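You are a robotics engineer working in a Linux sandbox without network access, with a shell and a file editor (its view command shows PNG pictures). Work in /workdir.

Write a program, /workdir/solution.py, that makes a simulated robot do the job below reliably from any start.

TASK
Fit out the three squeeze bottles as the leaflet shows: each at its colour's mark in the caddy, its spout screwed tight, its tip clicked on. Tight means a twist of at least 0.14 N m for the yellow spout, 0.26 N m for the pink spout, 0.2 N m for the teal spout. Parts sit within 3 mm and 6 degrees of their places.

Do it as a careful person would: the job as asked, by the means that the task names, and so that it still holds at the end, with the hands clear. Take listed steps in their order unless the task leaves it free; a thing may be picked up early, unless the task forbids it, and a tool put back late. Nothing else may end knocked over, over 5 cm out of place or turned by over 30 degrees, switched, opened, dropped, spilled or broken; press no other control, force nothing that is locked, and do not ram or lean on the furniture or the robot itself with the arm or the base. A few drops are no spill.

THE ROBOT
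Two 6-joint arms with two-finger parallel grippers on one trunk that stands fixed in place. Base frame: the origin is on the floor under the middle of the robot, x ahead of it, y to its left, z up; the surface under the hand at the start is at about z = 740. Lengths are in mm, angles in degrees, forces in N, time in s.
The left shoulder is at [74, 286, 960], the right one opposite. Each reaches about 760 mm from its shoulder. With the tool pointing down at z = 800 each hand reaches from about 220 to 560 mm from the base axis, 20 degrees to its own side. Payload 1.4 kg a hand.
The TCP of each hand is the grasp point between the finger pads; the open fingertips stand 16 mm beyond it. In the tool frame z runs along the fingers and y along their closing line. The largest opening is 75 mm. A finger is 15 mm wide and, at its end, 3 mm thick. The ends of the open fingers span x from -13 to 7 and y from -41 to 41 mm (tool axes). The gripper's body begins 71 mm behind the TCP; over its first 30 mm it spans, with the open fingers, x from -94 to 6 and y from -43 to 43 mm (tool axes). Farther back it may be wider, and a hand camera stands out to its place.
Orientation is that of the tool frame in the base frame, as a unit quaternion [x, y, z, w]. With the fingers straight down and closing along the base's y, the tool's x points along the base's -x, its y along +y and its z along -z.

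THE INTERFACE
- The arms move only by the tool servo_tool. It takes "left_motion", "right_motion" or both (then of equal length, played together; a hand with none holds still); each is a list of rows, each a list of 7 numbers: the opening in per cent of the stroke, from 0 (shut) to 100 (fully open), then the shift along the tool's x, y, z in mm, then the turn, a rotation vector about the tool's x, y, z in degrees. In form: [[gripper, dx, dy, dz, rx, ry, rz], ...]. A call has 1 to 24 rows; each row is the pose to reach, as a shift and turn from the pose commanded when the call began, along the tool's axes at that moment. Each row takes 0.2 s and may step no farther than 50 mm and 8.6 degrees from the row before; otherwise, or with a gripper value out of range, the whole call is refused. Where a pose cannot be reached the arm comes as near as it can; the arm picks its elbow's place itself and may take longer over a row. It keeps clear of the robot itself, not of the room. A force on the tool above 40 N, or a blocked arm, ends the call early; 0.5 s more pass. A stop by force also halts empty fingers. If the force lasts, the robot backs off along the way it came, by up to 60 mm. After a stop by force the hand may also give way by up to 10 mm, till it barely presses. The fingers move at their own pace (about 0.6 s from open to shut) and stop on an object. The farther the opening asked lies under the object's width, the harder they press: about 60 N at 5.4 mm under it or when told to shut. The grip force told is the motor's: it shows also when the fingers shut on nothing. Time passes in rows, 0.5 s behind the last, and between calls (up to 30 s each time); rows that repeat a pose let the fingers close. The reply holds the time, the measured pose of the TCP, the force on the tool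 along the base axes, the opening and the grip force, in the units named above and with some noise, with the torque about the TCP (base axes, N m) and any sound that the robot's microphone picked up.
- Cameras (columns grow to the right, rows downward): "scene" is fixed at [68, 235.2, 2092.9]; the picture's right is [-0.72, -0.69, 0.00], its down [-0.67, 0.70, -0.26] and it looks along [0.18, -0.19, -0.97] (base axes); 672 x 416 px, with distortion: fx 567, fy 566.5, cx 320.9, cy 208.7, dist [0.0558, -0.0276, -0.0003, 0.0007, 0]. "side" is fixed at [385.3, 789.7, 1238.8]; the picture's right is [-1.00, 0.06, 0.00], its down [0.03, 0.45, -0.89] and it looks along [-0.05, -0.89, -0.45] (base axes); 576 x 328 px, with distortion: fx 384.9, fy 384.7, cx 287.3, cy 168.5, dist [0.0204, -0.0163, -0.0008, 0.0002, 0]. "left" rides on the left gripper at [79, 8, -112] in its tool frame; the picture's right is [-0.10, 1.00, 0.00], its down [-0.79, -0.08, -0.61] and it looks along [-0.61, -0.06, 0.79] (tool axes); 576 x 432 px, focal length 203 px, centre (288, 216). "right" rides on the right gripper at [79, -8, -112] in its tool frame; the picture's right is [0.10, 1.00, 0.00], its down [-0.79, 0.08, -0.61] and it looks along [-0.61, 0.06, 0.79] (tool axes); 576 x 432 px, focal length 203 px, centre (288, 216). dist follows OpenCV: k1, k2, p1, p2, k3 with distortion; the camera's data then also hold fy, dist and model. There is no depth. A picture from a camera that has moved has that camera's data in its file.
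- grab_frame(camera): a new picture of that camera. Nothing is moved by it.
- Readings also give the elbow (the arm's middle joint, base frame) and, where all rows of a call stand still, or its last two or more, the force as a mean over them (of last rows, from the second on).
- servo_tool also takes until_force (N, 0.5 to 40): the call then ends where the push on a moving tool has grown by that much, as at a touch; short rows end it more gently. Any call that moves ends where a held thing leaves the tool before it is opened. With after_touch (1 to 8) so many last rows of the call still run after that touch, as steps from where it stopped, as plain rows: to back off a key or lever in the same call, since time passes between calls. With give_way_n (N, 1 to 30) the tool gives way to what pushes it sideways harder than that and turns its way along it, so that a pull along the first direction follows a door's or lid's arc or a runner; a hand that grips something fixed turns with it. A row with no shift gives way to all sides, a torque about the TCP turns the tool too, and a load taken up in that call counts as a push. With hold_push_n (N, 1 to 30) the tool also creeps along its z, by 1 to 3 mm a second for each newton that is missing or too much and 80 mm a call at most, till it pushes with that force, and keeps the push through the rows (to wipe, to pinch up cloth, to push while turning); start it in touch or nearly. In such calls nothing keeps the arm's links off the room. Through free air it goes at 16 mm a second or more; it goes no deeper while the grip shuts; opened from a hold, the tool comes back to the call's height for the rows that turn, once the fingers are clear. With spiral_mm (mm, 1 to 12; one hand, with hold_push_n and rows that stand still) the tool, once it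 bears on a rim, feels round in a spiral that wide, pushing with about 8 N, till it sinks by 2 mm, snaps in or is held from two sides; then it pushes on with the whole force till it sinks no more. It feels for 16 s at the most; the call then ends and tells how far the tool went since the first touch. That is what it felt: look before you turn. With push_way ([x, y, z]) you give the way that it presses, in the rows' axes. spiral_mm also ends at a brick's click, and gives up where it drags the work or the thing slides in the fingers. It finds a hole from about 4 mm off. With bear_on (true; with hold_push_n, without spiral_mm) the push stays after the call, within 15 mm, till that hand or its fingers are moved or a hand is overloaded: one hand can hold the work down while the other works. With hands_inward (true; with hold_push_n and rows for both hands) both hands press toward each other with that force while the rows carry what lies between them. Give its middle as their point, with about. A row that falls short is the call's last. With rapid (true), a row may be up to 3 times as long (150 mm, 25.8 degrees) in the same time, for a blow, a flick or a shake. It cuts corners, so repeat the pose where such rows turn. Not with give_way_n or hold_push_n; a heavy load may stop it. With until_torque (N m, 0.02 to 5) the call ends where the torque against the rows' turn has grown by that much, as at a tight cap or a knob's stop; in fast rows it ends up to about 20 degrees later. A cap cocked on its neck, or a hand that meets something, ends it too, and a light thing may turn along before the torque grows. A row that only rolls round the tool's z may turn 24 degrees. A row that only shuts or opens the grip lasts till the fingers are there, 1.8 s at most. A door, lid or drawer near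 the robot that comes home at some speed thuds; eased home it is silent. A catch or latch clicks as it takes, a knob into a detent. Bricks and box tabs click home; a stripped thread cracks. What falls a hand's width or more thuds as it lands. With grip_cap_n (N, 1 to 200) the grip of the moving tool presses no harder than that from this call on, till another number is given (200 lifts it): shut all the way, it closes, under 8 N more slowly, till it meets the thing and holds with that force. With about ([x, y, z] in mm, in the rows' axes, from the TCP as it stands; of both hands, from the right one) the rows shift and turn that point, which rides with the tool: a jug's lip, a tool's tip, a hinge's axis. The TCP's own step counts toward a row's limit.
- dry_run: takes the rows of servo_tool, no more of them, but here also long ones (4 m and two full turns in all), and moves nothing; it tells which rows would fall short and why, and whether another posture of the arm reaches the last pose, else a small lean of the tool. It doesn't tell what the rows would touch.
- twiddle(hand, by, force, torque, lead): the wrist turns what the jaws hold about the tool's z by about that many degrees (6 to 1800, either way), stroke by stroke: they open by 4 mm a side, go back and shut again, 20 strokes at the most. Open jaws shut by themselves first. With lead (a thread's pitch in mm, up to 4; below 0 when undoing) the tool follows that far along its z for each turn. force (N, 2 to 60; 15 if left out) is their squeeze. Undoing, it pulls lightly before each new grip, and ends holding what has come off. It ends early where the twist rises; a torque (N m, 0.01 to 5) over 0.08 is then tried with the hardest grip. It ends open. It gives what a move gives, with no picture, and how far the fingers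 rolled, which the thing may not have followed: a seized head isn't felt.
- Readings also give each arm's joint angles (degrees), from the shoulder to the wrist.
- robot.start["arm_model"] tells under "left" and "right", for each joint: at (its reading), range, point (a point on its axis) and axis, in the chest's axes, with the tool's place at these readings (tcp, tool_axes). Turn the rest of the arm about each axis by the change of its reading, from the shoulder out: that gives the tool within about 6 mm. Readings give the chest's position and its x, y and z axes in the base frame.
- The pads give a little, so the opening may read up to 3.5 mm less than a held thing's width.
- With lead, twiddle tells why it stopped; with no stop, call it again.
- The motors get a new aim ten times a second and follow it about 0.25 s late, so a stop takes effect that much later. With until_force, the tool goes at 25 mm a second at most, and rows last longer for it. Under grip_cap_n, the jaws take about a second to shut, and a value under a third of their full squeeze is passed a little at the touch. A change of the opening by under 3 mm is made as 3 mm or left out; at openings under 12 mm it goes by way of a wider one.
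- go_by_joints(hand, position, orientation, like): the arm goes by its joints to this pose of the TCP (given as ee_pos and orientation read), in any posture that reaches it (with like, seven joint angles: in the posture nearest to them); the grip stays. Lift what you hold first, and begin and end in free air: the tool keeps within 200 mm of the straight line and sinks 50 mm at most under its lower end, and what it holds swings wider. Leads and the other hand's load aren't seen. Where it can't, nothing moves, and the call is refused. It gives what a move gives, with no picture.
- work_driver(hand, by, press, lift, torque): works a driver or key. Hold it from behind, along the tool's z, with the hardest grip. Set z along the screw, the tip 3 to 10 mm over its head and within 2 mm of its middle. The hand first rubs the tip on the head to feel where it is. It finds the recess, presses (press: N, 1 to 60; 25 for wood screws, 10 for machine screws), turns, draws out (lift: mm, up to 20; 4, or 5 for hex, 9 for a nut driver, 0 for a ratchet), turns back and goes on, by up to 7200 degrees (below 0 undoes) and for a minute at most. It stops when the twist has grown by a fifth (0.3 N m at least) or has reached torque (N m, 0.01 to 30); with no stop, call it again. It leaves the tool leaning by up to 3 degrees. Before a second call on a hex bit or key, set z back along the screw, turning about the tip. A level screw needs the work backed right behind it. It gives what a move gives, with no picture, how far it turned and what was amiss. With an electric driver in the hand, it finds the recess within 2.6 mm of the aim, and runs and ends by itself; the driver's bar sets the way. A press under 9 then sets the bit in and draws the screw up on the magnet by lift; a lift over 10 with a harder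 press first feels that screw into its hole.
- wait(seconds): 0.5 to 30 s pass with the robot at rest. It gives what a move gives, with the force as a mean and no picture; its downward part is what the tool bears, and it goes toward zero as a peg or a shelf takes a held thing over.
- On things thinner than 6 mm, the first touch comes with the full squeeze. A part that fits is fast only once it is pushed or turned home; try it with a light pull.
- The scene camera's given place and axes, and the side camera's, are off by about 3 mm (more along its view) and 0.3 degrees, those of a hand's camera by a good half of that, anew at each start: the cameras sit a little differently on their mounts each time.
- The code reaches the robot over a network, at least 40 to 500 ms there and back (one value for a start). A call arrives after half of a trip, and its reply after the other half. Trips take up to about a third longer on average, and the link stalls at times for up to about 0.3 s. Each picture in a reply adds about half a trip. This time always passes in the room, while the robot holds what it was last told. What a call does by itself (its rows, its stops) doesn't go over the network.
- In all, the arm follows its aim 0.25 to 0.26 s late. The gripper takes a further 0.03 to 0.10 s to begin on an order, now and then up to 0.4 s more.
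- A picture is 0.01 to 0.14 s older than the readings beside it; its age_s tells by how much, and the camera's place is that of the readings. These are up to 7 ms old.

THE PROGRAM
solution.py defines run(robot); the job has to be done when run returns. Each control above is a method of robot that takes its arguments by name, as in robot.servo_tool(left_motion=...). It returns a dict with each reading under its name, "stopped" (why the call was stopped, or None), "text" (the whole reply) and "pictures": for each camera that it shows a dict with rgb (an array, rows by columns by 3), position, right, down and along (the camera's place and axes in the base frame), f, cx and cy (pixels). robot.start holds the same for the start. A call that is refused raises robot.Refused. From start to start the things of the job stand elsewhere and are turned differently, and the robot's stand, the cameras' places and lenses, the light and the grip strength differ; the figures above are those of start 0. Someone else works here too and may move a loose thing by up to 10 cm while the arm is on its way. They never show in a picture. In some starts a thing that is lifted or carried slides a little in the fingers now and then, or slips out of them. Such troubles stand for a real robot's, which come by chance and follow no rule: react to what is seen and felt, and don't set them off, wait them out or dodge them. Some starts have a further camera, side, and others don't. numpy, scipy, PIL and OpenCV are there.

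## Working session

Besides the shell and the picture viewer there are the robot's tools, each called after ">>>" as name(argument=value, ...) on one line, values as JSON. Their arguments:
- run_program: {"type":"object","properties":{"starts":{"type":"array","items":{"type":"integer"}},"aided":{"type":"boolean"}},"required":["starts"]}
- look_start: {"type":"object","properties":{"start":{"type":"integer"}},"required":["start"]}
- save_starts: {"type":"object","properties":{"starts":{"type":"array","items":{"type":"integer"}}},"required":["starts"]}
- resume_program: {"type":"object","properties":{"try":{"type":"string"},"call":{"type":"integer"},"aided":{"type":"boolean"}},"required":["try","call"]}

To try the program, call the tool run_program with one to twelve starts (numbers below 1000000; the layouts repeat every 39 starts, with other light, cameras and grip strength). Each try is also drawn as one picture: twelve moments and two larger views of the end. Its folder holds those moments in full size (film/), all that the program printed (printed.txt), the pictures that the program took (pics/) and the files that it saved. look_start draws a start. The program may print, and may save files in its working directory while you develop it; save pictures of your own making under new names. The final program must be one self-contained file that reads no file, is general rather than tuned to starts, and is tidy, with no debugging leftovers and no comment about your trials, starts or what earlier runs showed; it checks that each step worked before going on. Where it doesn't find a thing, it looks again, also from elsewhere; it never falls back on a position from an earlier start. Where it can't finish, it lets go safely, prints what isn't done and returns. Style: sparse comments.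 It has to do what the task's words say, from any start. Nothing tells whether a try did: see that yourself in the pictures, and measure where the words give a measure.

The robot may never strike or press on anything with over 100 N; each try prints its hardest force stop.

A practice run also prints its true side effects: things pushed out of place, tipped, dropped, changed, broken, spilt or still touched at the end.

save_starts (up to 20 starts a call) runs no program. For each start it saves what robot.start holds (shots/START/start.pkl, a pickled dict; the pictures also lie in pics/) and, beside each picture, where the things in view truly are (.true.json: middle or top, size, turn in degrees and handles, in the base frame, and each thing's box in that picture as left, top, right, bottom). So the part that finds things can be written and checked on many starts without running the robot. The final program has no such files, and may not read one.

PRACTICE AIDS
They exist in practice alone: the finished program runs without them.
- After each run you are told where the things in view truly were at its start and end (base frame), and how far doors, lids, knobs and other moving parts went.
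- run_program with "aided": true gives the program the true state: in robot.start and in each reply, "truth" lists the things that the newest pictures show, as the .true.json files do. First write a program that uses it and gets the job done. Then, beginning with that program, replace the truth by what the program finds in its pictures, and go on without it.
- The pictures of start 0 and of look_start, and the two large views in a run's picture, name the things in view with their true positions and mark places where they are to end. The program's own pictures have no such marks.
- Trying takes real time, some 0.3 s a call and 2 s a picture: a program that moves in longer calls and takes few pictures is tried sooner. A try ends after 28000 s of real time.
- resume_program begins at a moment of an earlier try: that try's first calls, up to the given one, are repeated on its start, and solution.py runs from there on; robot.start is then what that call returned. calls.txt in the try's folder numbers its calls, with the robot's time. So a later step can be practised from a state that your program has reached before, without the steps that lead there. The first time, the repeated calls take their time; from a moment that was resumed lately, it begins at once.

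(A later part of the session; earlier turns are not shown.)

```bash
cd /workdir/dev/src; cat e_world.py h_plan.py
```

```text
# ---------------------------------------------------------------- where things are

def mosaic(shots, z, measure, step=4.0):
    """The pictures' mean view from above of the plane at height z, with the place of each cell."""
    P = grid(np.arange(100, 860, step), np.arange(-640, 640, step), [z]).reshape(int(760 / step), -1, 3)
    total, count = np.zeros(P.shape[:2], np.float32), np.zeros(P.shape[:2], np.float32)
    for shot in shots:
        uv = shot.project(P)
        weight = shot.in_clear(uv) * (local(shot.T, P)[..., 2] > 50) * (300 / norm(P - shot.eye, axis=2)) ** 4
        total += measure(shot.sample(uv)) * weight
        count += weight
    return total / np.maximum(count, 1e-6), count > 0.005, P


def best_match(image, P, template, yaws, allowed=True):
    """Slides a template, a function of its own x and y, over a mosaic; gives the best score and pose."""
    step = P[1, 0, 0] - P[0, 0, 0]
    span = np.arange(-85, 86) * step
    cells = grid(span, span, [0])
    best = -np.inf, None
    for yaw in yaws:
        kernel = template(*(cells @ rz(rad(yaw)))[:, :2].T).reshape(len(span), -1).astype(np.float32)
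        score = np.where(allowed, cv2.filter2D(image.astype(np.float32), -1, kernel, borderType=cv2.BORDER_CONSTANT), -np.inf)
        at = np.unravel_index(score.argmax(), score.shape)
        if score[at] > best[0]:
            best = score[at], pose(rz(rad(yaw)), P[at])
    return best


def contrast(inside, outside):
    return inside / inside.sum() - outside / outside.sum()


def board_template(x, y):
    beyond = np.maximum(np.abs(x) - BOARD_HALF[0], np.abs(y) - BOARD_HALF[1])
    return contrast((beyond < 0) & (beyond > -35), (beyond > 0) & (beyond < 30))


def caddy_template(x, y):
    hole = np.min([np.hypot(x - h, y) for h in HOLES.values()], 0)
    return contrast((hole > HOLE_RADIUS + 2) & (hole < 35), hole < HOLE_RADIUS - 2)


def block_template(x, y):
    beyond = np.maximum(np.abs(x) - CADDY_HALF[0], np.abs(y) - CADDY_HALF[1])
    return contrast((beyond < 0) & (beyond > -12), (beyond > 12) & (beyond < 36))


def leaflet_template(x, y):
    beside = np.abs(x) - SHEET_HALF[0]
    return contrast((beside < 0) & (y > 0) & (y < 40), (beside < 30) & (y > -30) & (y < 30) & ((y < 0) | (beside > 8)))


def greyness(rgb):
    return rgb @ GREY / (rgb.sum(-1) + 20)


def landmarks():
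    rim = circle(36)
    holes = [(rim * HOLE_RADIUS + [x, 0, CADDY_HALF[2]], cross(UP, rim), -rim) for x in HOLES.values()]
    top = polyline(rectangle(*CADDY_HALF), 4)
    return {'board': (polyline(rectangle(*BOARD_HALF - [1.6, 1.6, 0]), 5), GREY, 15.0),
            'caddy': ([np.vstack(k) for k in zip(top, *holes)], WOOD, 12.0)}


class World:
    """What is known of the scene and of the arms' errors, kept up to date from the hand cameras' pictures."""

    LANDMARKS = landmarks()
    SLOT = {'left': slice(0, 23), 'right': slice(23, 46), 'board': slice(46, 52), 'caddy': slice(52, 58)}

    def __init__(self, robot):
        self.robot, self.reply = robot, robot.start
        self.errors = np.zeros(58)
        self.spread = np.diag(np.r_[ARM_SPREAD, ARM_SPREAD, np.full(12, 1e-4)] ** 2)
        self.arms = {hand: Arm(self, hand, self.errors[self.SLOT[hand]]) for hand in SIDE}
        self.places = {'board': None, 'caddy': None, 'leaflet': None}
        self.parts = {(colour, shape): Part(colour, shape) for shape in (BOTTLE, SPOUT, TIP) for colour in HOLES}
        self.reserved = np.zeros((0, 3))
        self.station, self.marks_read, self.heard = None, False, ''
        for hand, arm in self.arms.items():
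            shot = Shot(robot.start['pictures'][hand])
            shot.T = arm.given_camera = inv(arm.read()) @ shot.T
            arm.camera, arm.blank = calibrate_mount(shot, arm.width), shot
            shot.cover(hand_pieces(arm.width), 6)

    def call(self, name, **arguments):
        try:
            self.reply = getattr(self.robot, name)(**arguments)
        except self.robot.Refused as refusal:
            raise Trouble(f'{name} was refused: {refusal}')
        self.heard += str(self.reply.get('heard') or '')
        self.update_parts()
        return self.reply

    def update_parts(self):
        for part in self.parts.values():
            if part.on_caddy is not None:
                part.T = self.places['caddy'] @ part.on_caddy
        for arm in self.arms.values():
            if arm.held:
                arm.held.T = arm.tool() @ arm.grasp

    def other(self, arm):
        return self.arms['left' if arm.hand == 'right' else 'right']

    def under(self, part):
        return self.parts[part.colour, BOTTLE if part.shape is SPOUT else SPOUT]

    def fitted(self):
        return [part for part in self.parts.values() if part.on_caddy is not None]

    def loose(self):
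        return [part for part in self.parts.values() if part.T is not None and part.on_caddy is None]

    def fix(self, part, T):
        part.T, part.on_caddy = T, inv(self.places['caddy']) @ T

    def set_place(self, name, T, spread):
        slot = self.SLOT[name]
        self.places[name] = T
        self.spread[slot, :] = self.spread[:, slot] = 0
        self.spread[slot, slot] = np.diag(np.maximum(spread, 1e-4) ** 2)

    def loosen(self, name, mm, degrees):
        slot = self.SLOT[name]
        self.spread[slot, slot] += np.diag(np.array([mm, mm, 0, 0, 0, rad(degrees)]) ** 2)

    def snap(self, arm):
        """A new picture of that hand's camera, placed by the arm's readings alone."""
        shot = Shot(self.robot.grab_frame(camera=arm.hand)['pictures'][arm.hand])
        a = ik(arm.hand, shot.T @ inv(arm.given_camera))
        shot.arm, shot.joints = arm, arm.joints if a is None else a - BACKLASH * arm.last_way
        shot.T = arm.tool(shot.joints) @ arm.camera
        other = self.other(arm)
        shot.cover([apply(arm.tool(shot.joints), P) for P in hand_pieces(arm.width)], 2)
        shot.cover([c + r * box_points((-0.8,) * 3, (0.8,) * 3, 2) for c, r in zip(*arm_balls(other.hand, other.joints))], 2)
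        if not other.held:
            pieces = hand_pieces(other.width) + [other.camera[:3, 3] + box_points((-85, -14, -28), (20, 14, 4), 30)]
            shot.cover([apply(other.tool(), P) for P in pieces], 4)
        self.note_solids(shot)
        return shot

    def note_solids(self, shot):
        """Tells a picture what may stand in its line of sight."""
        shot.solids = [(part, part.T) for part in self.parts.values() if part.T is not None]
        shot.boxes, other = [], self.other(shot.arm)
        if self.places['caddy'] is not None:
            shot.boxes.append(('caddy', self.places['caddy'], -CADDY_HALF[None], CADDY_HALF[None]))
        if other.held:
            low, high = hand_boxes(other.width)
            shot.boxes += [('hand', other.tool() @ np.diag([1, side, 1, 1]), low - 1, high + 1) for side in (1, -1)]

    def foresee(self, arm, T):
        """A picture without content, as the open hand would take it at the pose T."""
        shot = copy.copy(arm.blank)
        shot.arm, shot.T = arm, T @ arm.camera
        self.note_solids(shot)
        return shot

    def landmark_edges(self, shot, name, reach):
        """The points of a landmark near which the picture has an edge, with their normals and offsets."""
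        (P, along, outward), weights, least = self.LANDMARKS[name]
        T = self.places[name]
        P = apply(T, P)
        seen = shot.sees(P, but=(name,), rim=3)
        n = shot.normals(P[seen], along[seen] @ T[:3, :3].T, outward[seen] @ T[:3, :3].T)
        offset, ok = shot.edges(P[seen], n, weights, reach, least)
        shot.found[name] = (ok & (np.abs(offset) < 1.5)).sum(), seen.sum()
        return P[seen][ok], n[ok], offset[ok]

    def locate(self, shot, reach=None, names=('board', 'caddy')):
        """Refines the picture's place, the arm's errors and the landmarks' places by the landmarks' edges."""
        arm, slot = shot.arm, self.SLOT[shot.arm.hand]
        play = slice(slot.stop - 6, slot.stop)
        kept = 0.97 * np.exp(-np.degrees(np.abs(shot.joints - arm.seen_at).max()) / 12)
        arm.seen_at = shot.joints
        self.errors[play] *= kept
        self.spread[play, :] *= kept
        self.spread[:, play] *= kept
        self.spread[play, play] += np.diag(ARM_SPREAD[17:] ** 2) * (1 - kept ** 2)
        names = [name for name in names if self.places[name] is not None]
        errors, places = self.errors.copy(), dict(self.places)
        shot.T = arm.tool(shot.joints) @ arm.camera
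        lever = np.zeros((6, 58))
        for i, nudge in enumerate(np.diag(ARM_SPREAD / 1000)):
            T = arm.tool(shot.joints, arm.error + nudge) @ arm.camera
            lever[:, slot.start + i] = np.r_[T[:3, 3] - shot.eye, rotvec(T[:3, :3] @ shot.T[:3, :3].T)] / nudge[i]
        if reach is None:
            doubt = np.sqrt(np.diag(lever @ self.spread @ lever.T))
            reach = np.clip(2.5 * shot.f * (doubt[:3].max() / 250 + doubt[3:].max()), 5, 24)
        prior, change, shot.found = np.linalg.inv(self.spread), np.zeros(58), {}
        for reach in np.geomspace(reach, 2, 3 + int(reach / 6)):
            rows, offsets = [np.zeros((0, 58))], [[]]
            for name in names:
                P, n, offset = self.landmark_edges(shot, name, reach)
                g = shot.slope(P, n)
                J = -np.c_[g, cross(P - shot.eye, g)] @ lever
                J[:, self.SLOT[name]] = np.c_[g, cross(P - self.places[name][:3, 3], g)]
                rows.append(J)
                offsets.append(offset)
            J, offset, step = np.vstack(rows), np.concatenate(offsets), np.zeros(58)
            for scale in (reach, reach / 2, reach / 3, reach / 3):
                w = trust(J @ step - offset, scale) / max(reach / 4, 1.0) ** 2
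                H = prior + J.T @ (J * w[:, None])
                step = np.linalg.solve(H, J.T @ (w * offset) - prior @ change)
            change += step
            self.errors[:46] = errors[:46] + change[:46]
            for name in ('board', 'caddy'):
                if places[name] is not None:
                    self.places[name] = moved(places[name], change[self.SLOT[name]], places[name][:3, 3])
            shot.T = arm.tool(shot.joints) @ arm.camera
        self.spread = np.linalg.inv(H)
        self.update_parts()
        self.note_solids(shot)
        return shot

    def remember(self):
        return self.errors.copy(), self.spread.copy(), dict(self.places)

    def restore(self, memory):
        self.errors[:], self.spread, self.places = memory
        self.update_parts()

    def look(self, arm, **options):
        """A new picture, placed by the landmarks in it."""
        before = self.remember()
        shot = self.locate(self.snap(arm), **options)
        found, seen = shot.found.get('caddy', (0, 0))
        if seen > 50 and found < (0.1 if self.fitted() else 0.25) * seen and unit(local(self.places['caddy'], shot.eye))[2] > 0.35:
            note('belied', found, seen)
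            self.restore(before)
            raise Trouble('the caddy is not where it was')
        return shot

    def find_board(self, shots):
        grey, seen, P = mosaic(shots, BOARD_TOP, greyness)
        wood = np.percentile(grey[seen & (np.abs(P[..., 1]) < 450) & (P[..., 0] > 230) & (P[..., 0] < 600)], 20)
        score, T = best_match(np.clip((grey - wood) / -wood, 0, 1) * seen + 0.3 * ~seen, P, board_template,
                              range(-180, 0, 5), P[..., 0] > 280)
        self.set_place('board', shifted(T, -UP * BOARD_HALF[2]), np.array([20, 20, 0, 0, 0, rad(4)]))
        return score

    def find_leaflet(self, shots):
        blue, seen, P = mosaic(shots, TABLE, lambda rgb: np.log(rgb[..., 2] + 10))
        board = np.abs(local(self.places['board'], P))[..., :2] - BOARD_HALF[:2]
        seen &= board.max(2) > 6
        wood = np.percentile(blue[seen & (board.max(2) < 60)], 40)
        score, self.places['leaflet'] = best_match(np.clip(blue - wood, 0, 0.6) * seen + 0.15 * ~seen, P, leaflet_template,
                                                   range(-135, -44, 2), P[..., 0] > self.places['board'][0, 3] + 60)
        return score

    def find_caddy(self, shots):
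        """An empty caddy shows by its holes, a filled one as wood on the board."""
        measure, template = ((lambda rgb: -greyness(rgb), block_template) if self.fitted() else
                             (lambda rgb: np.log(rgb[..., 0] + 15), caddy_template))
        image, seen, P = mosaic(shots, BOARD_TOP + 2 * CADDY_HALF[2], measure)
        near = (np.abs(local(self.places['board'], P))[..., :2] < BOARD_HALF[:2] + 110).all(2)
        _, T = best_match(np.where(seen, image, np.median(image[seen])), P, template, range(-180, 0, 4), near)
        self.set_place('caddy', shifted(T, -UP * CADDY_HALF[2]), np.r_[[6.0] * 3, rad([5, 5, 4])])

    def read_marks(self, shots):
        """Turns the caddy's frame so that each colour's hole is at its mark; tells whether the marks leave no doubt."""
        votes = {}
        for turn in (0, np.pi):
            T = self.places['caddy'] @ pose(rz(turn), [0, 0, 0])
            seen = coloured = 0.0
            for shot in shots:
                slant = -(local(T, shot.eye)[1] + CADDY_HALF[1]) / norm(shot.eye - T[:3, 3])
                for colour in ('pink', 'teal') if slant > 0.15 else ():
                    P = apply(T, grid(HOLES[colour] + np.arange(-12, 13, 6), [-CADDY_HALF[1] - 0.5], [-4, 0, 4]))
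                    P = P[shot.sees(P, but=('caddy',))]
                    if len(P):
                        seen += slant * len(P)
                        coloured += slant * shot.sample(shot.project(P), shot.colour_mask(colour)).sum()
            votes[turn] = (coloured - 0.25 * seen) / (seen + 10)
        if votes[np.pi] > votes[0]:
            self.places['caddy'] = self.places['caddy'] @ pose(rz(np.pi), [0, 0, 0])
            self.update_parts()
        return abs(votes[0] - votes[np.pi]) > 0.08

    def level_caddy(self):
        """A caddy that is seen nearly flat on the board or the table stands exactly so."""
        T = self.places['caddy']
        foot = min((TABLE, BOARD_TOP), key=lambda z: abs(T[2, 3] - CADDY_HALF[2] - z))
        if angle(T[:3, 2], UP) < 2.0:
            T = pose(rz(np.arctan2(T[1, 0], T[0, 0])), [*T[:2, 3], foot + CADDY_HALF[2]])
            self.set_place('caddy', T, np.array([2, 2, 0, 0, 0, rad(1)]))

    def ground(self, P, but=()):
        """Each point's distance from everything but the parts and the arms."""
        d = box_distance(P, STAND, STAND_HALF)
        if 'floor' not in but:
            d = np.minimum(d, P[:, 2] - TABLE)
        if self.places['board'] is not None and 'floor' not in but:
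            d = np.minimum(d, box_distance(P, self.places['board'], BOARD_HALF))
        if self.places['leaflet'] is not None and 'leaflet' not in but:
            d = np.minimum(d, box_distance(P, self.places['leaflet'] @ SHEET, SHEET_HALF))
        if self.places['caddy'] is not None and 'caddy' not in but:
            d = np.minimum(d, Caddy.distance(local(self.places['caddy'], P)))
        return d

    def distance(self, P, but=()):
        """Each point's distance from everything but the arms; parts that are far off count as balls."""
        parts = [part for part in self.parts.values() if part.T is not None and part not in but]
        rough = distances(np.reshape([part.middle for part in parts], (-1, 3)), P)
        rough -= np.array([part.shape.span for part in parts])[:, None]
        for i in np.flatnonzero(rough.min(1) < 30):
            near = rough[i] < 30
            rough[i, near] = parts[i].shape.distance(local(parts[i].T, P[near]))
        return np.minimum(self.ground(P, but), rough.min(0, initial=np.inf))

    def gap(self, *given, **named):
        return self.gaps(*given, **named).min()

    def gaps(self, arm, a, but=(), opening=None, load=None, beside=None):
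        """The room around each point of an arm at the joint angles a; beside is the other arm's body."""
        T = arm.tool(a)
        P = hand_points(arm.hand, arm.width if opening is None else opening)
        balls, radii = (each[3:] for each in arm_balls(arm.hand, a))
        P = np.concatenate([apply(T, P) + np.outer(P[:, 2] > 8, UP * FINGERTIP_ALLOWANCE),
                            apply(T, np.zeros((0, 3)) if load is None else load), balls])
        d = np.minimum(self.distance(P, but), box_distance(P, TRUNK, TRUNK_HALF))
        if beside is not None:
            centres, sizes, tool, width = beside
            d = np.minimum(d, (distances(centres, P) - sizes[:, None]).min(0) - 8)
            rough = distances(apply(tool, [[0, 0, -90]]), P)[0] - 135
            near = rough < 70
            if near.any():
                rough[near] = hand_distance(local(tool, P[near]), width) - 2
            d = np.minimum(d, rough)
        d[-len(radii):] -= radii
        return d

    def floor(self, P):
        return np.where((np.abs(local(self.places['board'], P)[:, :2]) < BOARD_HALF[:2]).all(1), BOARD_TOP, TABLE)

    def resting(self, part, T0, mm=20.0, tilt=None):
        """What is expected of a loose part: it touches the ground, near T0, and has the given tilt if there is one."""
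        middle = UP * part.shape.length / 2

        def prior(T):
            gap = self.ground(apply(T, part.shape.cloud), but=('leaflet',)).min()
            terms = [[gap / 0.3], (apply(T, middle) - apply(T0, middle)) / mm, (T[:3, 2] - T0[:3, 2]) / 0.3]
            if tilt is not None:
                terms.append(T[:2, 2] / 0.003 if tilt in (0, 180) else [(angle(T[:3, 2], UP) - tilt) / 0.5])
            return np.concatenate(terms)
        return prior

    def rest_tilt(self, part, T):
        """The tilt of a part that rests on level ground; None where it is propped on something."""
        tilt = min(part.shape.rests, key=lambda t: abs(t - angle(T[:3, 2], UP)))
        P = apply(T, part.shape.cloud)
        beside = self.distance(P, but=(part, 'floor')).min()
        propped = np.ptp(self.floor(np.vstack([P + 3 * d for d in circle(4)]))) > 0 or beside < 4
        return None if propped and abs(tilt - angle(T[:3, 2], UP)) > 6 else tilt


# ---------------------------------------------------------------- planning grasps

# grips: a height on the part's axis, with that point's x and z in the tool's axes
# leans: the tool's leans at which the part may be put in its place
# releases: for each tilt at which it is left to rest, the tilts from which it comes there by itself
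# seat, home: how high it sits on the part under it, at first and in the end; entry: how far it goes in till it sits
Handling = collections.namedtuple('Handling', 'grips squeeze approach leans releases seat home entry')
HANDLING = {
    BOTTLE: Handling([(66, 0, 4)], 25, 58, range(-70, 61, 10), {0: (0,), 90: (90,)}, 0.0, 0.0, HOLE_DEPTH),
    SPOUT: Handling([(9, 0, 8.5), (10, 0, 11.5)], 60, 48, (-80, -72, -64, -8, 0, 8, 16, 24), {0: (0, 12, 24), 118: (118, 104, 90)}, 96.5, 92.0, 8.5),
    TIP: Handling([(12, 0, 8), (12, 0, 11), (12, 2.5, 12.5), (12, -2.5, 12.5)], 30, 32, (-88, -80, -72, -64, -56, -8, 0, 8, 16, 24),
                  {0: (0,), 90: (90, 105, 120)}, 32.0, 30.0, 10.0),
}
ROOM, CLEARANCES = 4.0, (5.0, 1.5, -1.5, -4.5)
FINGERTIPS = np.r_[hand_points('left', 0)[:, 2] > 4, np.zeros(len(BALL_RADII) - 3)]
HAND_CORNERS = np.array([[-92.0, 0, -51], [98, 0, -109]])
Move = collections.namedtuple('Move', 'cost grasp pick place last', defaults=[None, None, None, False])


class Grasp:
    """A way to hold a part; lean is the tool's lean when the part is upright."""

    def __init__(self, arm, shape, lean, grip):
        self.arm, self.shape, self.lean, self.height = arm, shape, lean, grip[0]
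        self.point = np.array([grip[1], 0.0, grip[2]])
        self.on_part = pose(attitude(0, lean), UP * self.height) @ pose(np.eye(3), -self.point)
        self.width = 2 * shape.radius_at(self.height)

    def tool(self, T, spin):
        return T @ pose(rz(rad(spin)), [0, 0, 0]) @ self.on_part


def room_at(world, arm, tools, but, opening, spare=2.0, beside=None):
    """The least room around an arm at these poses; minus infinity where it does not reach one."""
    angles = [arm.solve(T) for T in tools]
    if min(map(leeway, angles)) < spare or np.ptp(angles, axis=0).max() > 1:
        return -np.inf
    return min(world.gap(arm, a, but, opening, beside=beside) for a in angles)


def best_tool(world, grasp, part, T, spins, clear, rise=25.0, spare=4.0):
    """The cost and the tool's pose of the best way to have a grasp on a part at T, or None.

    The open fingers stand clear by so many millimetres a side (their tips may brush things by what that lacks), and the part can rise by so many."""
    arm, options = grasp.arm, []
    for spin in spins:
        tool = grasp.tool(T, spin)
        a = arm.solve(tool) if apply(tool, HAND_CORNERS)[:, 2].min() > TABLE + ROOM else None
        if leeway(a) > spare:
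            awkward = (abs(a[4]) + abs(a[5])) / 4 + (angle(-tool[:3, 2], UP) / 60) ** 2 + max(grasp.point[2] - 8, 0) / 12
            options.append((10 / leeway(a) + awkward, a, tool))
    found, opening = [], grasp.width + 2 * max(clear, 1.5)
    brush = FINGERTIPS * max(1.5 - clear, 0) * (grasp.point[2] > 10)
    for cost, a, tool in sorted(options, key=lambda o: o[0]):
        if len(found) == 4 or any(cost + 0.25 > other for other, _ in found):
            break
        others = backed(tool, HANDLING[grasp.shape].approach), lifted(tool, rise)
        if (world.gaps(arm, a, (part,), opening) + brush).min() > ROOM and room_at(world, arm, others, (part,), opening) > ROOM:
            found.append((cost + 4 / max(world.gap(arm, a, (part, 'floor'), opening + 8), 2), tool))
    return min(found, key=lambda f: f[0], default=None)


def by_cost(options):
    return sorted(filter(None, options), key=lambda option: option[0])


def on_end(T):
    return abs(T[2, 2]) > 0.966


def laid(world, shape, spot, axis):
    """The pose of a part that is set down with its middle over the spot."""
    T = pose(frame(axis), np.r_[spot, 0] - axis * shape.length / 2)
    return lifted(T, world.floor(np.r_[spot, 0][None])[0] - apply(T, shape.cloud)[:, 2].min())


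def seat_of(world, part):
    """Where a part sits once it is put in its place, before it is screwed or pushed home."""
    if part.shape is BOTTLE:
        return world.places['caddy'] @ pose(np.eye(3), [HOLES[part.colour], 0, CADDY_HALF[2] - HOLE_DEPTH])
    return lifted(world.under(part).T, HANDLING[part.shape].seat)


def home_of(world, part):
    return lifted(seat_of(world, part), HANDLING[part.shape].home - HANDLING[part.shape].seat)


def free_spots(world, part, hands, count):
    """Level places with room around them, first those near the part and handy for these hands."""
    radius = part.shape.span
    spots = grid(np.arange(235, 620, 15), np.arange(-450, 451, 15), [TABLE + 5])
    beyond = np.abs(local(world.places['board'], spots)[:, :2]) - BOARD_HALF[:2]
    ahead = spots[:, 0] - world.places['board'][0, 3]
    spots = spots[(np.abs(beyond.max(1)) > radius + 8) & (ahead > -SAFE_STRIP) & ((ahead < 0) | (beyond[:, 1] < 0))]
    things = [apply(other.T, other.shape.cloud[::3]) for other in world.parts.values() if other is not part and other.T is not None]
    P = np.vstack([*things, world.reserved, apply(world.places['caddy'], Caddy.cloud)])
    room = np.array([(norm(P[:, :2] - spot[:2], axis=1) - (P[:, 2] - BOARD_TOP).clip(0) / 4).min() for spot in spots])
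    room = np.minimum(room, box_distance(spots, world.places['leaflet'] @ SHEET, SHEET_HALF) - 20) - radius
    spots, room = spots[room > 8, :2], room[room > 8]
    cost = norm(spots - part.middle[:2], axis=1) / 300 + 30 / np.minimum(room, 80)
    for hand in hands:
        cost += ((norm(spots - arm_base(hand)[:2], axis=1) - 350) / 150) ** 2
    chosen = []
    for spot in spots[np.argsort(cost)]:
        if len(chosen) < count and all(norm(spot - other) > 45 for other in chosen):
            chosen.append(spot)
    return chosen


class Planner:
    """Finds moves for a loose part: straight to its place, or to a rest from which it can be gripped anew."""

    def __init__(self, world, part):
        self.world, self.part, self.shape, self.how = world, part, part.shape, HANDLING[part.shape]

    def pick(self, grasp, T, clear=5.0):
        spins = range(0, 360, 15) if on_end(T) else (0, 180, -12, 12, 168, 192)
        found = best_tool(self.world, grasp, self.part, pose(frame(T[:3, 2]), T[:3, 3]), spins, clear)
        failures = sum(other.arm is grasp.arm and abs(other.lean - grasp.lean) < 12 for other in self.part.failed)
        return found and (found[0] + 1.5 * failures, found[1])

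    def picks(self, T, clear):
        """The grasps by which the part can be taken as it lies at T, each with its cost and the tool's pose."""
        tilt = angle(T[:3, 2], UP)
        leans = sorted(np.arange(-48, 61, 12 if on_end(T) else 6), key=abs)
        for lean, sign, grip, arm in itertools.product(leans, (1, -1), self.how.grips, self.world.arms.values()):
            if sign > 0 or not on_end(T):
                grasp = Grasp(arm, self.shape, (lean + sign * tilt + 180) % 360 - 180, grip)
                pick = self.pick(grasp, T, clear)
                if pick:
                    yield Move(pick[0], grasp, pick[1])

    def final(self, grasp):
        """The move that puts the part in its place with this grasp, or None."""
        place = best_tool(self.world, grasp, self.part, seat_of(self.world, self.part), range(0, 360, 10), 4,
                          self.how.entry + 16, 6.0)
        return place and Move(place[0] + max(grasp.lean, 0) / 30, grasp, None, place[1], True)

    def finals(self):
        choices = itertools.product(self.world.arms.values(), self.how.leans, self.how.grips)
        return by_cost(self.final(Grasp(arm, self.shape, lean, grip)) for arm, lean, grip in choices)

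    def direct(self, T):
        best = None
        for move in self.finals:
            pick = (not best or move.cost + 0.5 < best.cost) and self.pick(move.grasp, T)
            if pick and (not best or move.cost + pick[0] < best.cost):
                best = move._replace(cost=move.cost + pick[0], pick=pick[1])
        return best

    def transfer(self, picks, spot, rest, heading):
        """The best move that leaves the part resting at a spot, or None."""
        best = None
        for tilt in self.how.releases[rest]:
            headings = range(0, 360, 30) if tilt != rest == 0 else [heading]
            for T in [laid(self.world, self.shape, spot, direction(tilt, h)) for h in headings]:
                for move in picks:
                    cost = move.cost + abs(tilt - rest) / 20
                    if best and cost + 0.7 > best.cost:
                        break
                    place = best_tool(self.world, move.grasp, self.part, T, (0, 180) if tilt else range(0, 360, 20), 4)
                    if place and (not best or cost + place[0] < best.cost):
                        best = move._replace(cost=cost + place[0], place=place[1])
        return best

    def detour(self, picks, onward):
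        """A move to a free spot; with the planner onward, to one from which that can bring the part to its place."""
        found = []
        hands = [moves[0].grasp.arm.hand for moves in (picks, onward and onward.finals) if moves]
        for rank, spot in enumerate(free_spots(self.world, self.part, hands, 16) if picks else ()):
            for rest in self.how.releases:
                options = []
                for heading in range(0, 360, 30) if rest else [0]:
                    T = laid(self.world, self.shape, spot, direction(rest, heading))
                    then = onward.direct(T) if onward else Move(0.0)
                    if then:
                        options.append((then.cost + rank / 8 + (rest > 0 and self.shape is not TIP), heading))
                for cost, heading in sorted(options):
                    move = self.transfer(picks, spot, rest, heading)
                    if move:
                        found.append(move._replace(cost=move.cost + cost))
                        break
            if len(found) > 2:
                break
        return min(found, key=lambda move: move.cost, default=None)

    def way_out(self, onward):
        """A detour; for a part that is hemmed in, the fingers may have to brush it on their way down."""
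        for clear in CLEARANCES:
            picks = by_cost(self.picks(self.part.T, clear))
            move = self.detour(picks, onward) or self.detour(picks, None)
            if move:
                return move
        return None

    def next_move(self):
        return self.finals and (self.direct(self.part.T) or self.way_out(self))

    def amended(self, move, grasp, onward):
        """The rest of a move, for the grasp that the hand has in fact."""
        if abs((grasp.lean - move.grasp.lean + 180) % 360 - 180) < 6:
            return move
        fits = onward is self and np.abs(np.subtract(self.how.leans, grasp.lean)).min() < 6
        held = [Move(0.0, grasp)]
        return fits and self.final(grasp) or self.detour(held, onward) or self.detour(held, None)
```

```bash
cd /workdir/dev/src; cat i_station.py j_handle.py l_run.py
```

```text
# ---------------------------------------------------------------- planning the work at the caddy

TURNING_GRIP, TURNING_OPENING = (10, 0, 9), 46.0
HOLDS, HOLD_OPENING, HOLD_APPROACH = [(-62, (58, 0, 10)), (-70, (68, 0, 10))], 56.0, 45.0
CADDY_OPENING, CADDY_PAD, CADDY_LIFT = 38.0, np.array([-2.0, 0, 10]), 32.0
Stroke = collections.namedtuple('Stroke', 'cost grasp start span')
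Pairing = collections.namedtuple('Pairing', 'cost grasp heading stroke')


def plumb(part):
    return pose(np.eye(3), part.T[:3, 3])


def best_stroke(world, arm, spout, beside=None, slack=0.0):
    """The headings through which a hand can best turn a spout clockwise, or None."""
    best = None
    for lean in (0, 8, 16, 26, 36):
        if best and lean / 20 + 60 / 110 > best.cost:
            break
        grasp = Grasp(arm, SPOUT, lean, TURNING_GRIP)
        radial = bearing(spout.T[:3, 3] - arm_base(arm.hand))
        headings = radial + np.arange(110, -111, -10)
        tools = [grasp.tool(plumb(spout), heading) for heading in headings]
        rooms = [room_at(world, arm, (T, backed(T, HANDLING[SPOUT].approach)), (spout, world.under(spout)),
                         TURNING_OPENING - 2 * slack, 3.0 - slack, beside) + slack for T in tools]
        for first, last in itertools.combinations(range(len(tools)), 2):
            room, span = min(rooms[first:last + 1]), headings[first] - headings[last]
            if room > ROOM and 20 - 4 * slack <= span <= 110:
                cost = lean / 20 + 60 / span + 12 / min(room, 30) + abs(first + last - len(tools)) / 200
                if not best or cost < best.cost:
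                    best = Stroke(cost, grasp, headings[first], span)
    return best


def best_pairing(world, colour, slack=0.0):
    """How one hand can best hold a bottle while the other turns its spout, or None; slack comes off all margins."""
    bottle, options = world.parts[colour, BOTTLE], []
    for arm in world.arms.values():
        holds = []
        for (lean, grip), heading in itertools.product(HOLDS, range(0, 360, 5)):
            grasp = Grasp(arm, BOTTLE, lean, grip)
            T = grasp.tool(plumb(bottle), heading)
            room = room_at(world, arm, (T, backed(T, HOLD_APPROACH)), (bottle,), HOLD_OPENING - 2 * slack, 4.0 - slack) + slack
            if room > ROOM - 1:
                holds.append((8 / min(room, 16) + 5 / leeway(arm.solve(T)), grasp, heading, arm.solve(T)))
        tried = []
        for cost, grasp, heading, a in sorted(holds, key=lambda hold: hold[0]):
            if len(tried) < 4 and all(abs(heading - other) > 10 for other in tried):
                tried.append(heading)
                stroke = best_stroke(world, world.other(arm), world.parts[colour, SPOUT], arm.body(a, 2 * BOTTLE.radius), slack)
                if stroke:
                    options.append(Pairing(cost + stroke.cost, grasp, heading, stroke))
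    return min(options, key=lambda pairing: pairing.cost, default=None)


def imagined(world, C, shape):
    """The scene with the caddy at C, with all parts up to this kind in their places, and nothing loose."""
    scene = copy.copy(world)
    scene.places = dict(world.places, caddy=C)
    scene.parts = {key: Part(*key) for key in world.parts}
    for part in scene.parts.values():
        if list(HANDLING).index(part.shape) <= list(HANDLING).index(shape):
            part.T = home_of(scene, part)
    return scene


def steadiness(world, C):
    """How far the caddy's outer holes would lie inside the board's edges."""
    holes = local(world.places['board'], apply(C, np.outer(list(HOLES.values()), [1, 0, 0])))
    return (BOARD_HALF - np.abs(holes))[:, :2].min()


class Station:
    """A place for the caddy at which both hands can work on every bottle."""

    def __init__(self, world, C):
        self.C, self.reached, self.cost = C, C is world.places['caddy'], 0.0
        self.scenes = {shape: imagined(world, C, shape) for shape in HANDLING}
        self.swept = apply(C, Caddy.cloud)
        for colour in HOLES:
            pairing = best_pairing(self.scenes[SPOUT], colour)
            if not pairing:
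                self.cost = np.inf
                break
            self.cost += pairing.cost / len(HOLES)
            T = pairing.grasp.tool(plumb(self.scenes[SPOUT].parts[colour, BOTTLE]), pairing.heading)
            P = np.vstack([apply(backed(T, mm), hand_points(pairing.grasp.arm.hand, HOLD_OPENING)) for mm in (0, HOLD_APPROACH)])
            self.swept = np.vstack([self.swept, P[P[:, 2] < C[2, 3] + 20]])

    def reserved(self):
        standing = [apply(part.T, part.shape.cloud[::3]) for part in self.scenes[SPOUT].parts.values() if part.T is not None]
        return np.vstack([self.swept * [1, 1, 0] + UP * BOARD_TOP] + standing)

    def planner(self, part):
        """A planner for the time when it is this part's turn."""
        scene = self.scenes[part.shape]
        return Planner(scene, scene.parts[part.colour, part.shape])

    def covers(self, part):
        return box_distance(apply(part.T, part.shape.cloud), self.C, CADDY_HALF + UP * 20).min() < 6

    def in_the_way(self, part):
        """Tells whether a loose part lies where the holding hand will be, or could hardly be taken in its turn."""
        if part.shape is TIP and part.shape.distance(local(part.T, self.swept)).min() < 8:
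            return True
        ways = set()
        for move in self.planner(part).picks(part.T, 7.0):
            ways.add((move.grasp.arm, move.grasp.lean))
            if len(ways) == 3:
                return False
        return True


def caddy_grasps():
    """Tool poses in the caddy's axes: one finger in the middle hole, the other outside it or in the next one."""
    top = CADDY_HALF[2] - 6
    wall, web = (CADDY_HALF[1] + HOLE_RADIUS) / 2 - 1.5, HOLES['teal'] / 2
    for side, flip, lean in itertools.product((1, -1), (0, 180), (0, 12, 24, 36)):
        for point, heading in (([0, side * wall, top], flip), ([side * web, 0, top], flip + 90)):
            yield lean, pose(attitude(heading, lean), point) @ pose(np.eye(3), -CADDY_PAD)


def best_carry(world, C, but=()):
    """The cost, arm, grasp and end pose of the best way to carry the caddy to C, either way round; or None."""
    options = []
    for arm, (lean, G) in itertools.product(world.arms.values(), caddy_grasps()):
        start = world.places['caddy']
        for end in (C, C @ pose(rz(np.pi), [0, 0, 0])):
            tools = start @ G, end @ G
            room = min(room_at(world, arm, (T, backed(T, 35), lifted(T, CADDY_LIFT + 8)), ('caddy', *but), CADDY_OPENING, 4.0)
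                       for T in tools)
            if room > ROOM + 2:
                turn = norm(rotvec(end[:3, :3] @ start[:3, :3].T))
                options.append((lean / 24 + 12 / room + turn / 2 + sum(10 / leeway(arm.solve(T)) for T in tools), arm, G, end))
    return min(options, key=lambda o: o[0], default=None)


def choose_station(world):
    """The caddy's place as it is if that will do, else one where its row runs toward the gap between the arms."""
    now, candidates = world.places['caddy'], []
    if world.fitted() or angle(now[:3, 2], UP) < 2 and steadiness(world, now) > 10:
        station = Station(world, now)
        if world.fitted() or station.cost < 7:
            return station
    clouds = [apply(part.T, part.shape.cloud[::3]) for part in world.loose()]
    for side, x, y, slant in itertools.product((1, -1), range(290, 500, 10), range(-20, 131, 15), (15, 22, 30, 70)):
        C = pose(rz(rad(side * slant)), [x, side * y, BOARD_TOP + CADDY_HALF[2]])
        footing = steadiness(world, C)
        if footing > 14 and box_distance(apply(C, Caddy.cloud), world.places['leaflet'] @ SHEET, SHEET_HALF).min() > 20:
            crowd = sum(np.interp(box_distance(P, C, CADDY_HALF).min(), [10, 25, 60], [1, 0.5, 0]) for P in clouds)
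            handy = ((x - 370) / 70) ** 2 + ((y - 45) / 60) ** 2 + min(((slant - 22) / 15) ** 2, 2)
            candidates.append((crowd + handy + 25 / min(footing, 30) + norm(C[:2, 3] - now[:2, 3]) / 200, C))
    tried, found = [], []
    for cost, C in sorted(candidates, key=lambda c: c[0]):
        if len(found) == 3 or len(tried) == 20:
            break
        if all(norm(C[:2, 3] - other[:2, 3]) + 2 * angle(C[:3, 0], other[:3, 0]) > 28 for other in tried):
            tried.append(C)
            station = Station(world, C)
            covered = [part for part in world.loose() if station.covers(part)]
            movable = all(any(Planner(world, part).picks(part.T, CLEARANCES[-1])) and part.moves < 4 for part in covered)
            carry = station.cost < np.inf and movable and best_carry(world, C, covered)
            note('station', C[:2, 3], bearing(C[:3, 0]), cost, station.cost, carry and carry[0])
            if carry:
                found.append((cost + station.cost + carry[0] / 2, station))
    if not found:
        raise Trouble('no place for the caddy lets both hands work')
    return min(found, key=lambda f: f[0])[1]


# ---------------------------------------------------------------- taking and setting down

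def go(world, arm, T):
    """Brings a hand to a pose; the other one makes way if it must."""
    a, other = arm.solve(T), world.other(arm)
    if leeway(a) < 0:
        raise Trouble(f'the {arm.hand} hand does not reach')
    if norm(other.tool()[:3, 3] - T[:3, 3]) < 330:
        other.park()
    arm.travel(a)


def view(world, part, point, headings, leans):
    """A picture of a point on a part from close by, looking along the first heading that is free; or None."""
    options = []
    for (rank, heading), lean, arm in itertools.product(enumerate(headings), leans, world.arms.values()):
        T = pose(attitude(heading, lean), point) @ pose(np.eye(3), [14, 0, -36])
        a = arm.solve(T)
        if not arm.engaged and leeway(a) > 4:
            options.append((rank / 2 + leans.index(lean) / 2 + norm(a - arm.joints) / 3, arm, T))
    for _, arm, T in sorted(options, key=lambda o: o[0]):
        sight = np.linspace(point, apply(T, arm.camera[:3, 3]), 30)[3:]
        if world.gap(arm, arm.solve(T), opening=60) > 9 and world.distance(sight, (part,)).min() > 5:
            arm.opening = 60.0
            go(world, arm, T)
            return world.look(arm)
    return None


def measure_loose(world, shot, part, reaches=(7, 4, 2.5, 1.5, 1.5)):
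    old = part.T
    if showing(shot, part, old)[0] < 0.25:
        return
    T, share = fit_part(part, old, [shot], world.resting(part, old, 5, world.rest_tilt(part, old)), reaches, 0.1)
    note('loose', part, share, confirmed([shot], part, T), T[:3, 3] - old[:3, 3], angle(T[:3, 2], old[:3, 2]))
    if share < 0.2 or share < 0.4 and confirmed([shot], part, T) < 0.35:
        part.forget()
        raise Trouble(f'the {part} is not where it was')
    part.T = T


def squared(G, height):
    """A part's pose in the tool's axes, as the closed fingers force it: midway between them and along their faces."""
    axis = unit(G[:3, 2] * [1, 0, 1])
    return pose(rot(cross(G[:3, 2], axis)) @ G[:3, :3], apply(G, UP * height) * [1, 0, 1] - height * axis)


def measure_held(world, shot):
    """Measures how the part sits in the fingers, where it may have slid or swung."""
    arm = shot.arm
    part, tool = arm.held, shot.T @ inv(arm.camera)
    grip = UP * HANDLING[part.shape].grips[0][0]
    before = squared(arm.grasp, grip[2])
    point = apply(before, grip)
    sight = unit((point - arm.camera[:3, 3]) * [1, 0, 1])

    def fitted(swing, mm, reaches):
        expected = moved(before, rad([0, 0, 0, 0, swing, 0]), point)

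        def prior(T):
            G = inv(tool) @ T
            shift, turn = apply(G, grip) - point, G[:3, 2] - expected[:3, 2]
            return np.r_[shift / [mm, 0.6, mm], shift @ sight / (mm / 8), turn / rad([2 * mm, 0.5, 2 * mm])]

        T, share = fit_part(part, tool @ expected, [shot], prior, reaches, 0.05)
        return overlap(shot, part, T) + share / 10 - abs(swing) / 2000 - mm / 150, T

    fits = [fitted(0, 1.5, (3, 2, 1.5, 1.5))] + [fitted(swing, 4.0, (7, 4, 2.5, 1.5, 1.5)) for swing in SWINGS]
    score, T = max(fits, key=lambda fit: fit[0])
    G = inv(tool) @ T
    note('held', part, score, fits[0][0], apply(G, grip) - point, np.degrees(cross(before[:3, 2], G[:3, 2])))
    arm.grasp, part.T = G, arm.tool() @ G


SWINGS = 0, -10, 10, -22, 22, -35, 35, -50, 50


def as_held(arm):
    """The grasp that a hand has in fact."""
    axis, height = arm.grasp[:3, 2], HANDLING[arm.held.shape].grips[0][0]
    x, _, z = apply(arm.grasp, UP * height)
    return Grasp(arm, arm.held.shape, -np.degrees(np.arctan2(axis[0], -axis[2])), (height, x, z))


def darkness(shot, part, end):
    """How much darker the middle of a tip's end is than the ring around it, from 0 to 1."""
    face = apply(part.T, np.vstack([circle(8) * 1.5, circle(16) * 5]) + UP * end)
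    values = shot.sample(shot.project(face)).max(1)
    return 1 - values[:8].mean() / np.percentile(values[8:], 70)


def find_open_end(world, tip):
    """Looks at a tip's ends; the open one has a dark hole."""
    evidence = 0.0
    for end, sign in sorted([(0, -1), (TIP.length, 1)], key=lambda e: e[1] * (tip.axis[0] - 3 * tip.axis[2])):
        if sign * tip.axis[2] < -0.5 or abs(evidence) > 0.12:
            continue
        headings = range(0, 360, 30) if on_end(tip.T) else bearing(-sign * tip.axis) + np.array([0, 20, -20, 35, -35])
        shot = view(world, tip, tip.point(end), headings, (-10, 0, -20) if sign * tip.axis[2] > 0.5 else (22, 10, 34))
        if shot:
            measure_loose(world, shot, tip)
            evidence -= sign * (darkness(shot, tip, end) - 0.25)
            note('end', tip, end, darkness(shot, tip, end), tip.tilt, snapshot(shot, tip.point(end)))
    if evidence < 0:
        tip.T = tip.T @ pose(ry(np.pi), UP * TIP.length)
    tip.ends_known = True


def close_in(world, arm, sight, point, approach):
    """Brings the open fingers onto a thing; sight takes a picture and gives the tool's pose for the grip."""
    go(world, arm, backed(sight(None), approach))
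    tool = sight(world.look(arm))
    if norm(cross(tool[:3, 3] - arm.tool()[:3, 3], tool[:3, 2])) > 4:
        arm.line(backed(tool, approach), 8)
        tool = sight(world.look(arm))
    arm.line(backed(tool, 14), 8)
    tool = sight(world.look(arm))
    arm.settle(backed(tool, 14), 1.5, point, tool[:3, 2], 0.3, tries=2)
    arm.line(tool, 5)
    return arm.settle(tool, 0.9, point, tries=4)


def take(world, part, grasp, tool):
    arm, how, on_part = grasp.arm, HANDLING[part.shape], inv(part.T) @ tool

    def room(clear, shift):
        return room_at(world, arm, [part.T @ shifted(on_part, shift * on_part[:3, 1])], (part,), grasp.width + 2 * clear, 0.5)

    clear, shift = max(itertools.product((3, 5, 8, 11), (0, 1.5, -1.5, 3, -3)),
                       key=lambda o: min(room(*o), ROOM) + min(o[0] - abs(o[1]), 3) / 2 + o[0] / 50 - abs(o[1]) / 20)
    arm.opening, least = min(grasp.width + 2 * clear, 75), min(room(clear, shift) - 2, 0.5)

    def sight(shot):
        if shot:
            measure_loose(world, shot, part)
            if room(clear, shift) < least:
                raise Shifted(f'the {part} lies otherwise than it seemed')
        return part.T @ shifted(on_part, shift * on_part[:3, 1])

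    miss = close_in(world, arm, sight, grasp.point, how.approach)
    before = inv(arm.tool()) @ part.T
    width = arm.grip(0, grip_cap_n=how.squeeze)
    note('gripped', part, miss, width, arm.reading('gripper_force'))
    if not grasp.width - 5 < width < grasp.width + 3:
        arm.release(grasp.width + 2 * clear, how.approach)
        part.forget()
        raise Trouble(f'the grip missed the {part}')
    arm.held, arm.grasp = part, squared(before, grasp.height)
    arm.line(lifted(arm.tool(), 25), 8, partly=True)
    measure_held(world, world.look(arm))


def tool_for(arm, goal, near):
    """The tool's pose, close to a planned one, that brings the held part's foot and axis to the goal."""
    T = near @ arm.grasp
    return pose(rot(cross(T[:3, 2], goal[:3, 2])) @ T[:3, :3], goal[:3, 3]) @ inv(arm.grasp)


def grounded(world, arm, tool):
    """A tool's pose, raised or lowered till the held thing or the hand just meets the ground."""
    P = apply(tool, np.vstack([apply(arm.grasp, arm.held.shape.cloud), hand_points(arm.hand, arm.width + 8)]))
    return lifted(tool, -(P[:, 2] - world.floor(P)).min())


def set_down(world, grasp, tool):
    arm, part = grasp.arm, grasp.arm.held
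    planned = tool @ inv(grasp.on_part)
    go(world, arm, lifted(tool, 22))
    measure_held(world, world.look(arm))
    corrected = grounded(world, arm, tool_for(arm, planned, tool))
    tool = corrected if room_at(world, arm, [corrected], (part, 'floor'), arm.width + 8, 1.0) > 2 else grounded(world, arm, tool)
    arm.line(tool, 5)
    miss = arm.settle(tool, 1.0, grasp.point, tries=3)
    note('down', part, miss, apply(part.T, part.shape.cloud)[:, 2].min(), part.tilt)
    releases = HANDLING[part.shape].releases
    rest = min(releases, key=lambda rest: np.abs(np.subtract(releases[rest], part.tilt)).min())
    arm.held, part.T = None, laid(world, part.shape, part.middle[:2], direction(rest, bearing(part.axis)))
    arm.release(grasp.width + 9, HANDLING[part.shape].approach)
    measure_loose(world, world.look(arm), part, (12, 8, 4, 2.5, 1.5))


def move_caddy(world, arm, G, end):
    arm.opening = CADDY_OPENING
    miss = close_in(world, arm, lambda shot: world.places['caddy'] @ G, CADDY_PAD, 35)
    width = arm.grip(0, grip_cap_n=50)
    note('caddy gripped', miss, width)
    if not 9 < width < 30:
        arm.release(CADDY_OPENING, 35)
        raise Trouble('the grip missed the caddy')
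    arm.held, arm.grasp, world.places['caddy'] = Part('', Caddy), inv(G), None
    try:
        arm.line(lifted(arm.tool(), CADDY_LIFT), 6, partly=True)
        go(world, arm, lifted(end @ G, CADDY_LIFT))
        world.look(arm)
        arm.line(lifted(end @ G, 8), 6)
        arm.settle(lifted(end @ G, 8), 2.0, CADDY_PAD, tries=2)
    finally:
        lower_caddy(world, arm)
    shot = world.look(arm, reach=12)
    note('caddy moved', shot.found, world.places['caddy'][:3, 3] - end[:3, 3], bearing(world.places['caddy'][:3, 0]) - bearing(end[:3, 0]))


def lower_caddy(world, arm):
    try:
        if arm.width > 5:
            arm.line(lifted(grounded(world, arm, arm.tool()), -2), 4, partly=True)
            arm.bear(2, 3, 0)
            note('caddy down', arm.held.T[:3, 3], arm.reading('wrist_force'))
    finally:
        T, arm.held = arm.held.T, None
        foot = world.floor(T[None, :3, 3])[0]
        world.set_place('caddy', pose(rz(rad(bearing(T[:3, 0]))), [*T[:2, 3], foot + CADDY_HALF[2]]), np.array([6, 6, 0, 0, 0, rad(5)]))
        arm.release(CADDY_OPENING, 40)


# ---------------------------------------------------------------- the job

ROUNDS = 14


def carry_out(planner, move, onward):
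    world, part = planner.world, planner.part
    part.moves += 1
    part.failed.append(move.grasp)
    describe(world, part, move, move.last)
    take(world, part, move.grasp, move.pick)
    planned, move = move, planner.amended(move, as_held(move.grasp.arm), onward)
    if not move:
        raise Trouble(f'the {part} has swung in the fingers')
    if move is not planned: describe(world, part, move._replace(pick=planned.pick), move.last)
    if move.last:
        put_on(world, move.grasp, move.place)
        leave(world, move.grasp)
    else:
        set_down(world, move.grasp, move.place)
    part.failed.pop()


def clear_away(world, station):
    """Sets aside what is in the way at a station."""
    world.reserved = station.reserved()
    for part in world.loose() * 2:
        if part.moves < 4 and station.covers(part) or part.moves < 2 and station.in_the_way(part):
            if not part.ends_known:
                find_open_end(world, part)
            planner, onward = Planner(world, part), station.planner(part)
            move = planner.way_out(onward)
            if move:
                carry_out(planner, move, onward)


def make_room(world):
    """Chooses where the caddy is worked at, clears what is in the way there and brings the caddy."""
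    for _ in range(4):
        station = world.station = world.station or choose_station(world)
        clear_away(world, station)
        if station.reached:
            return
        world.station = None
        carry = not any(map(station.covers, world.loose())) and best_carry(world, station.C)
        if carry:
            move_caddy(world, *carry[1:])
    raise Trouble('the caddy cannot be brought to where both hands can work')


def advance(world, waiting):
    """Makes one move with one of these parts."""
    for part in sorted(waiting, key=lambda part: part.moves // 3):
        if part.T is None or part.moves > 8:
            continue
        if not part.ends_known:
            find_open_end(world, part)
        planner = Planner(world, part)
        move = planner.next_move()
        if move:
            return carry_out(planner, move, planner)
    raise Trouble(f'no way to take the {waiting[0]}')


def work(world):
    """Goes on with the job from where it stands, in the leaflet's order."""
    if not world.marks_read:
        raise Trouble('the marks on the caddy cannot be read')
    make_room(world)
    for shape, finish in (BOTTLE, None), (SPOUT, tighten), (TIP, click_on):
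        stage_mark(world, shape)
        parts = [part for part in world.parts.values() if part.shape is shape and not part.done]
        while waiting := [part for part in parts if part.on_caddy is None]:
            try:
                advance(world, waiting)
            except Shifted as trouble:
                note('SHIFTED', trouble)
        for part in parts:
            if shape is SPOUT and part.turn < THREAD:
                spin_on(world, part)
            if finish:
                finish(world, part)
            part.done = True


def put_away(world, arm):
    """Sets down what a hand holds, at rest if there is a way, else as it lies in the fingers."""
    part = arm.held
    arm.line(lifted(arm.tool(), 20), 6, partly=True)
    move = Planner(world, part).detour([Move(0.0, as_held(arm))], None)
    if move:
        return set_down(world, move.grasp, move.place)
    for lean, spot, heading in itertools.product((0, 20, -20), free_spots(world, part, [arm.hand], 8), range(-90, 91, 30)):
        tool = grounded(world, arm, pose(attitude(heading, lean), np.r_[spot, TABLE]))
        if room_at(world, arm, (tool, lifted(tool, 25)), (part, 'floor'), arm.width + 8) > ROOM:
            go(world, arm, lifted(tool, 25))
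            arm.line(tool, 5)
            arm.held = None
            part.forget()
            return arm.release(arm.width + 10, 50)
    raise Trouble(f'no place to set the {part} down')


def let_go(world):
    """Frees both hands, the upper one first."""
    for arm in sorted(world.arms.values(), key=lambda arm: -arm.tool()[2, 3]):
        if arm.held and arm.grip(0) > 4:
            put_away(world, arm)
        elif arm.held or arm.steadies:
            if arm.held:
                arm.held.forget()
            arm.held = None
            arm.release(arm.width + 12, 45)
        elif world.gap(arm, arm.joints) < 15:
            arm.line(backed(arm.tool(), 40), 7, partly=True)


def run(robot):
    world = World(robot)
    for _ in range(ROUNDS):
        try:
            let_go(world)
            survey(world)
            if all(part.done for part in world.parts.values()):
                break
            work(world)
        except Trouble as trouble:
            print('Trouble:', trouble)
            trouble_mark(world, trouble)
    for step in (lambda: let_go(world)), *[arm.park for arm in world.arms.values()]:
        try:
            step()
        except Trouble as trouble:
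            print('Trouble:', trouble)
    undone = [str(part) for part in world.parts.values() if not part.done]
    print('Not done: ' + ', '.join(undone) if undone else 'All three bottles are fitted out.')
```

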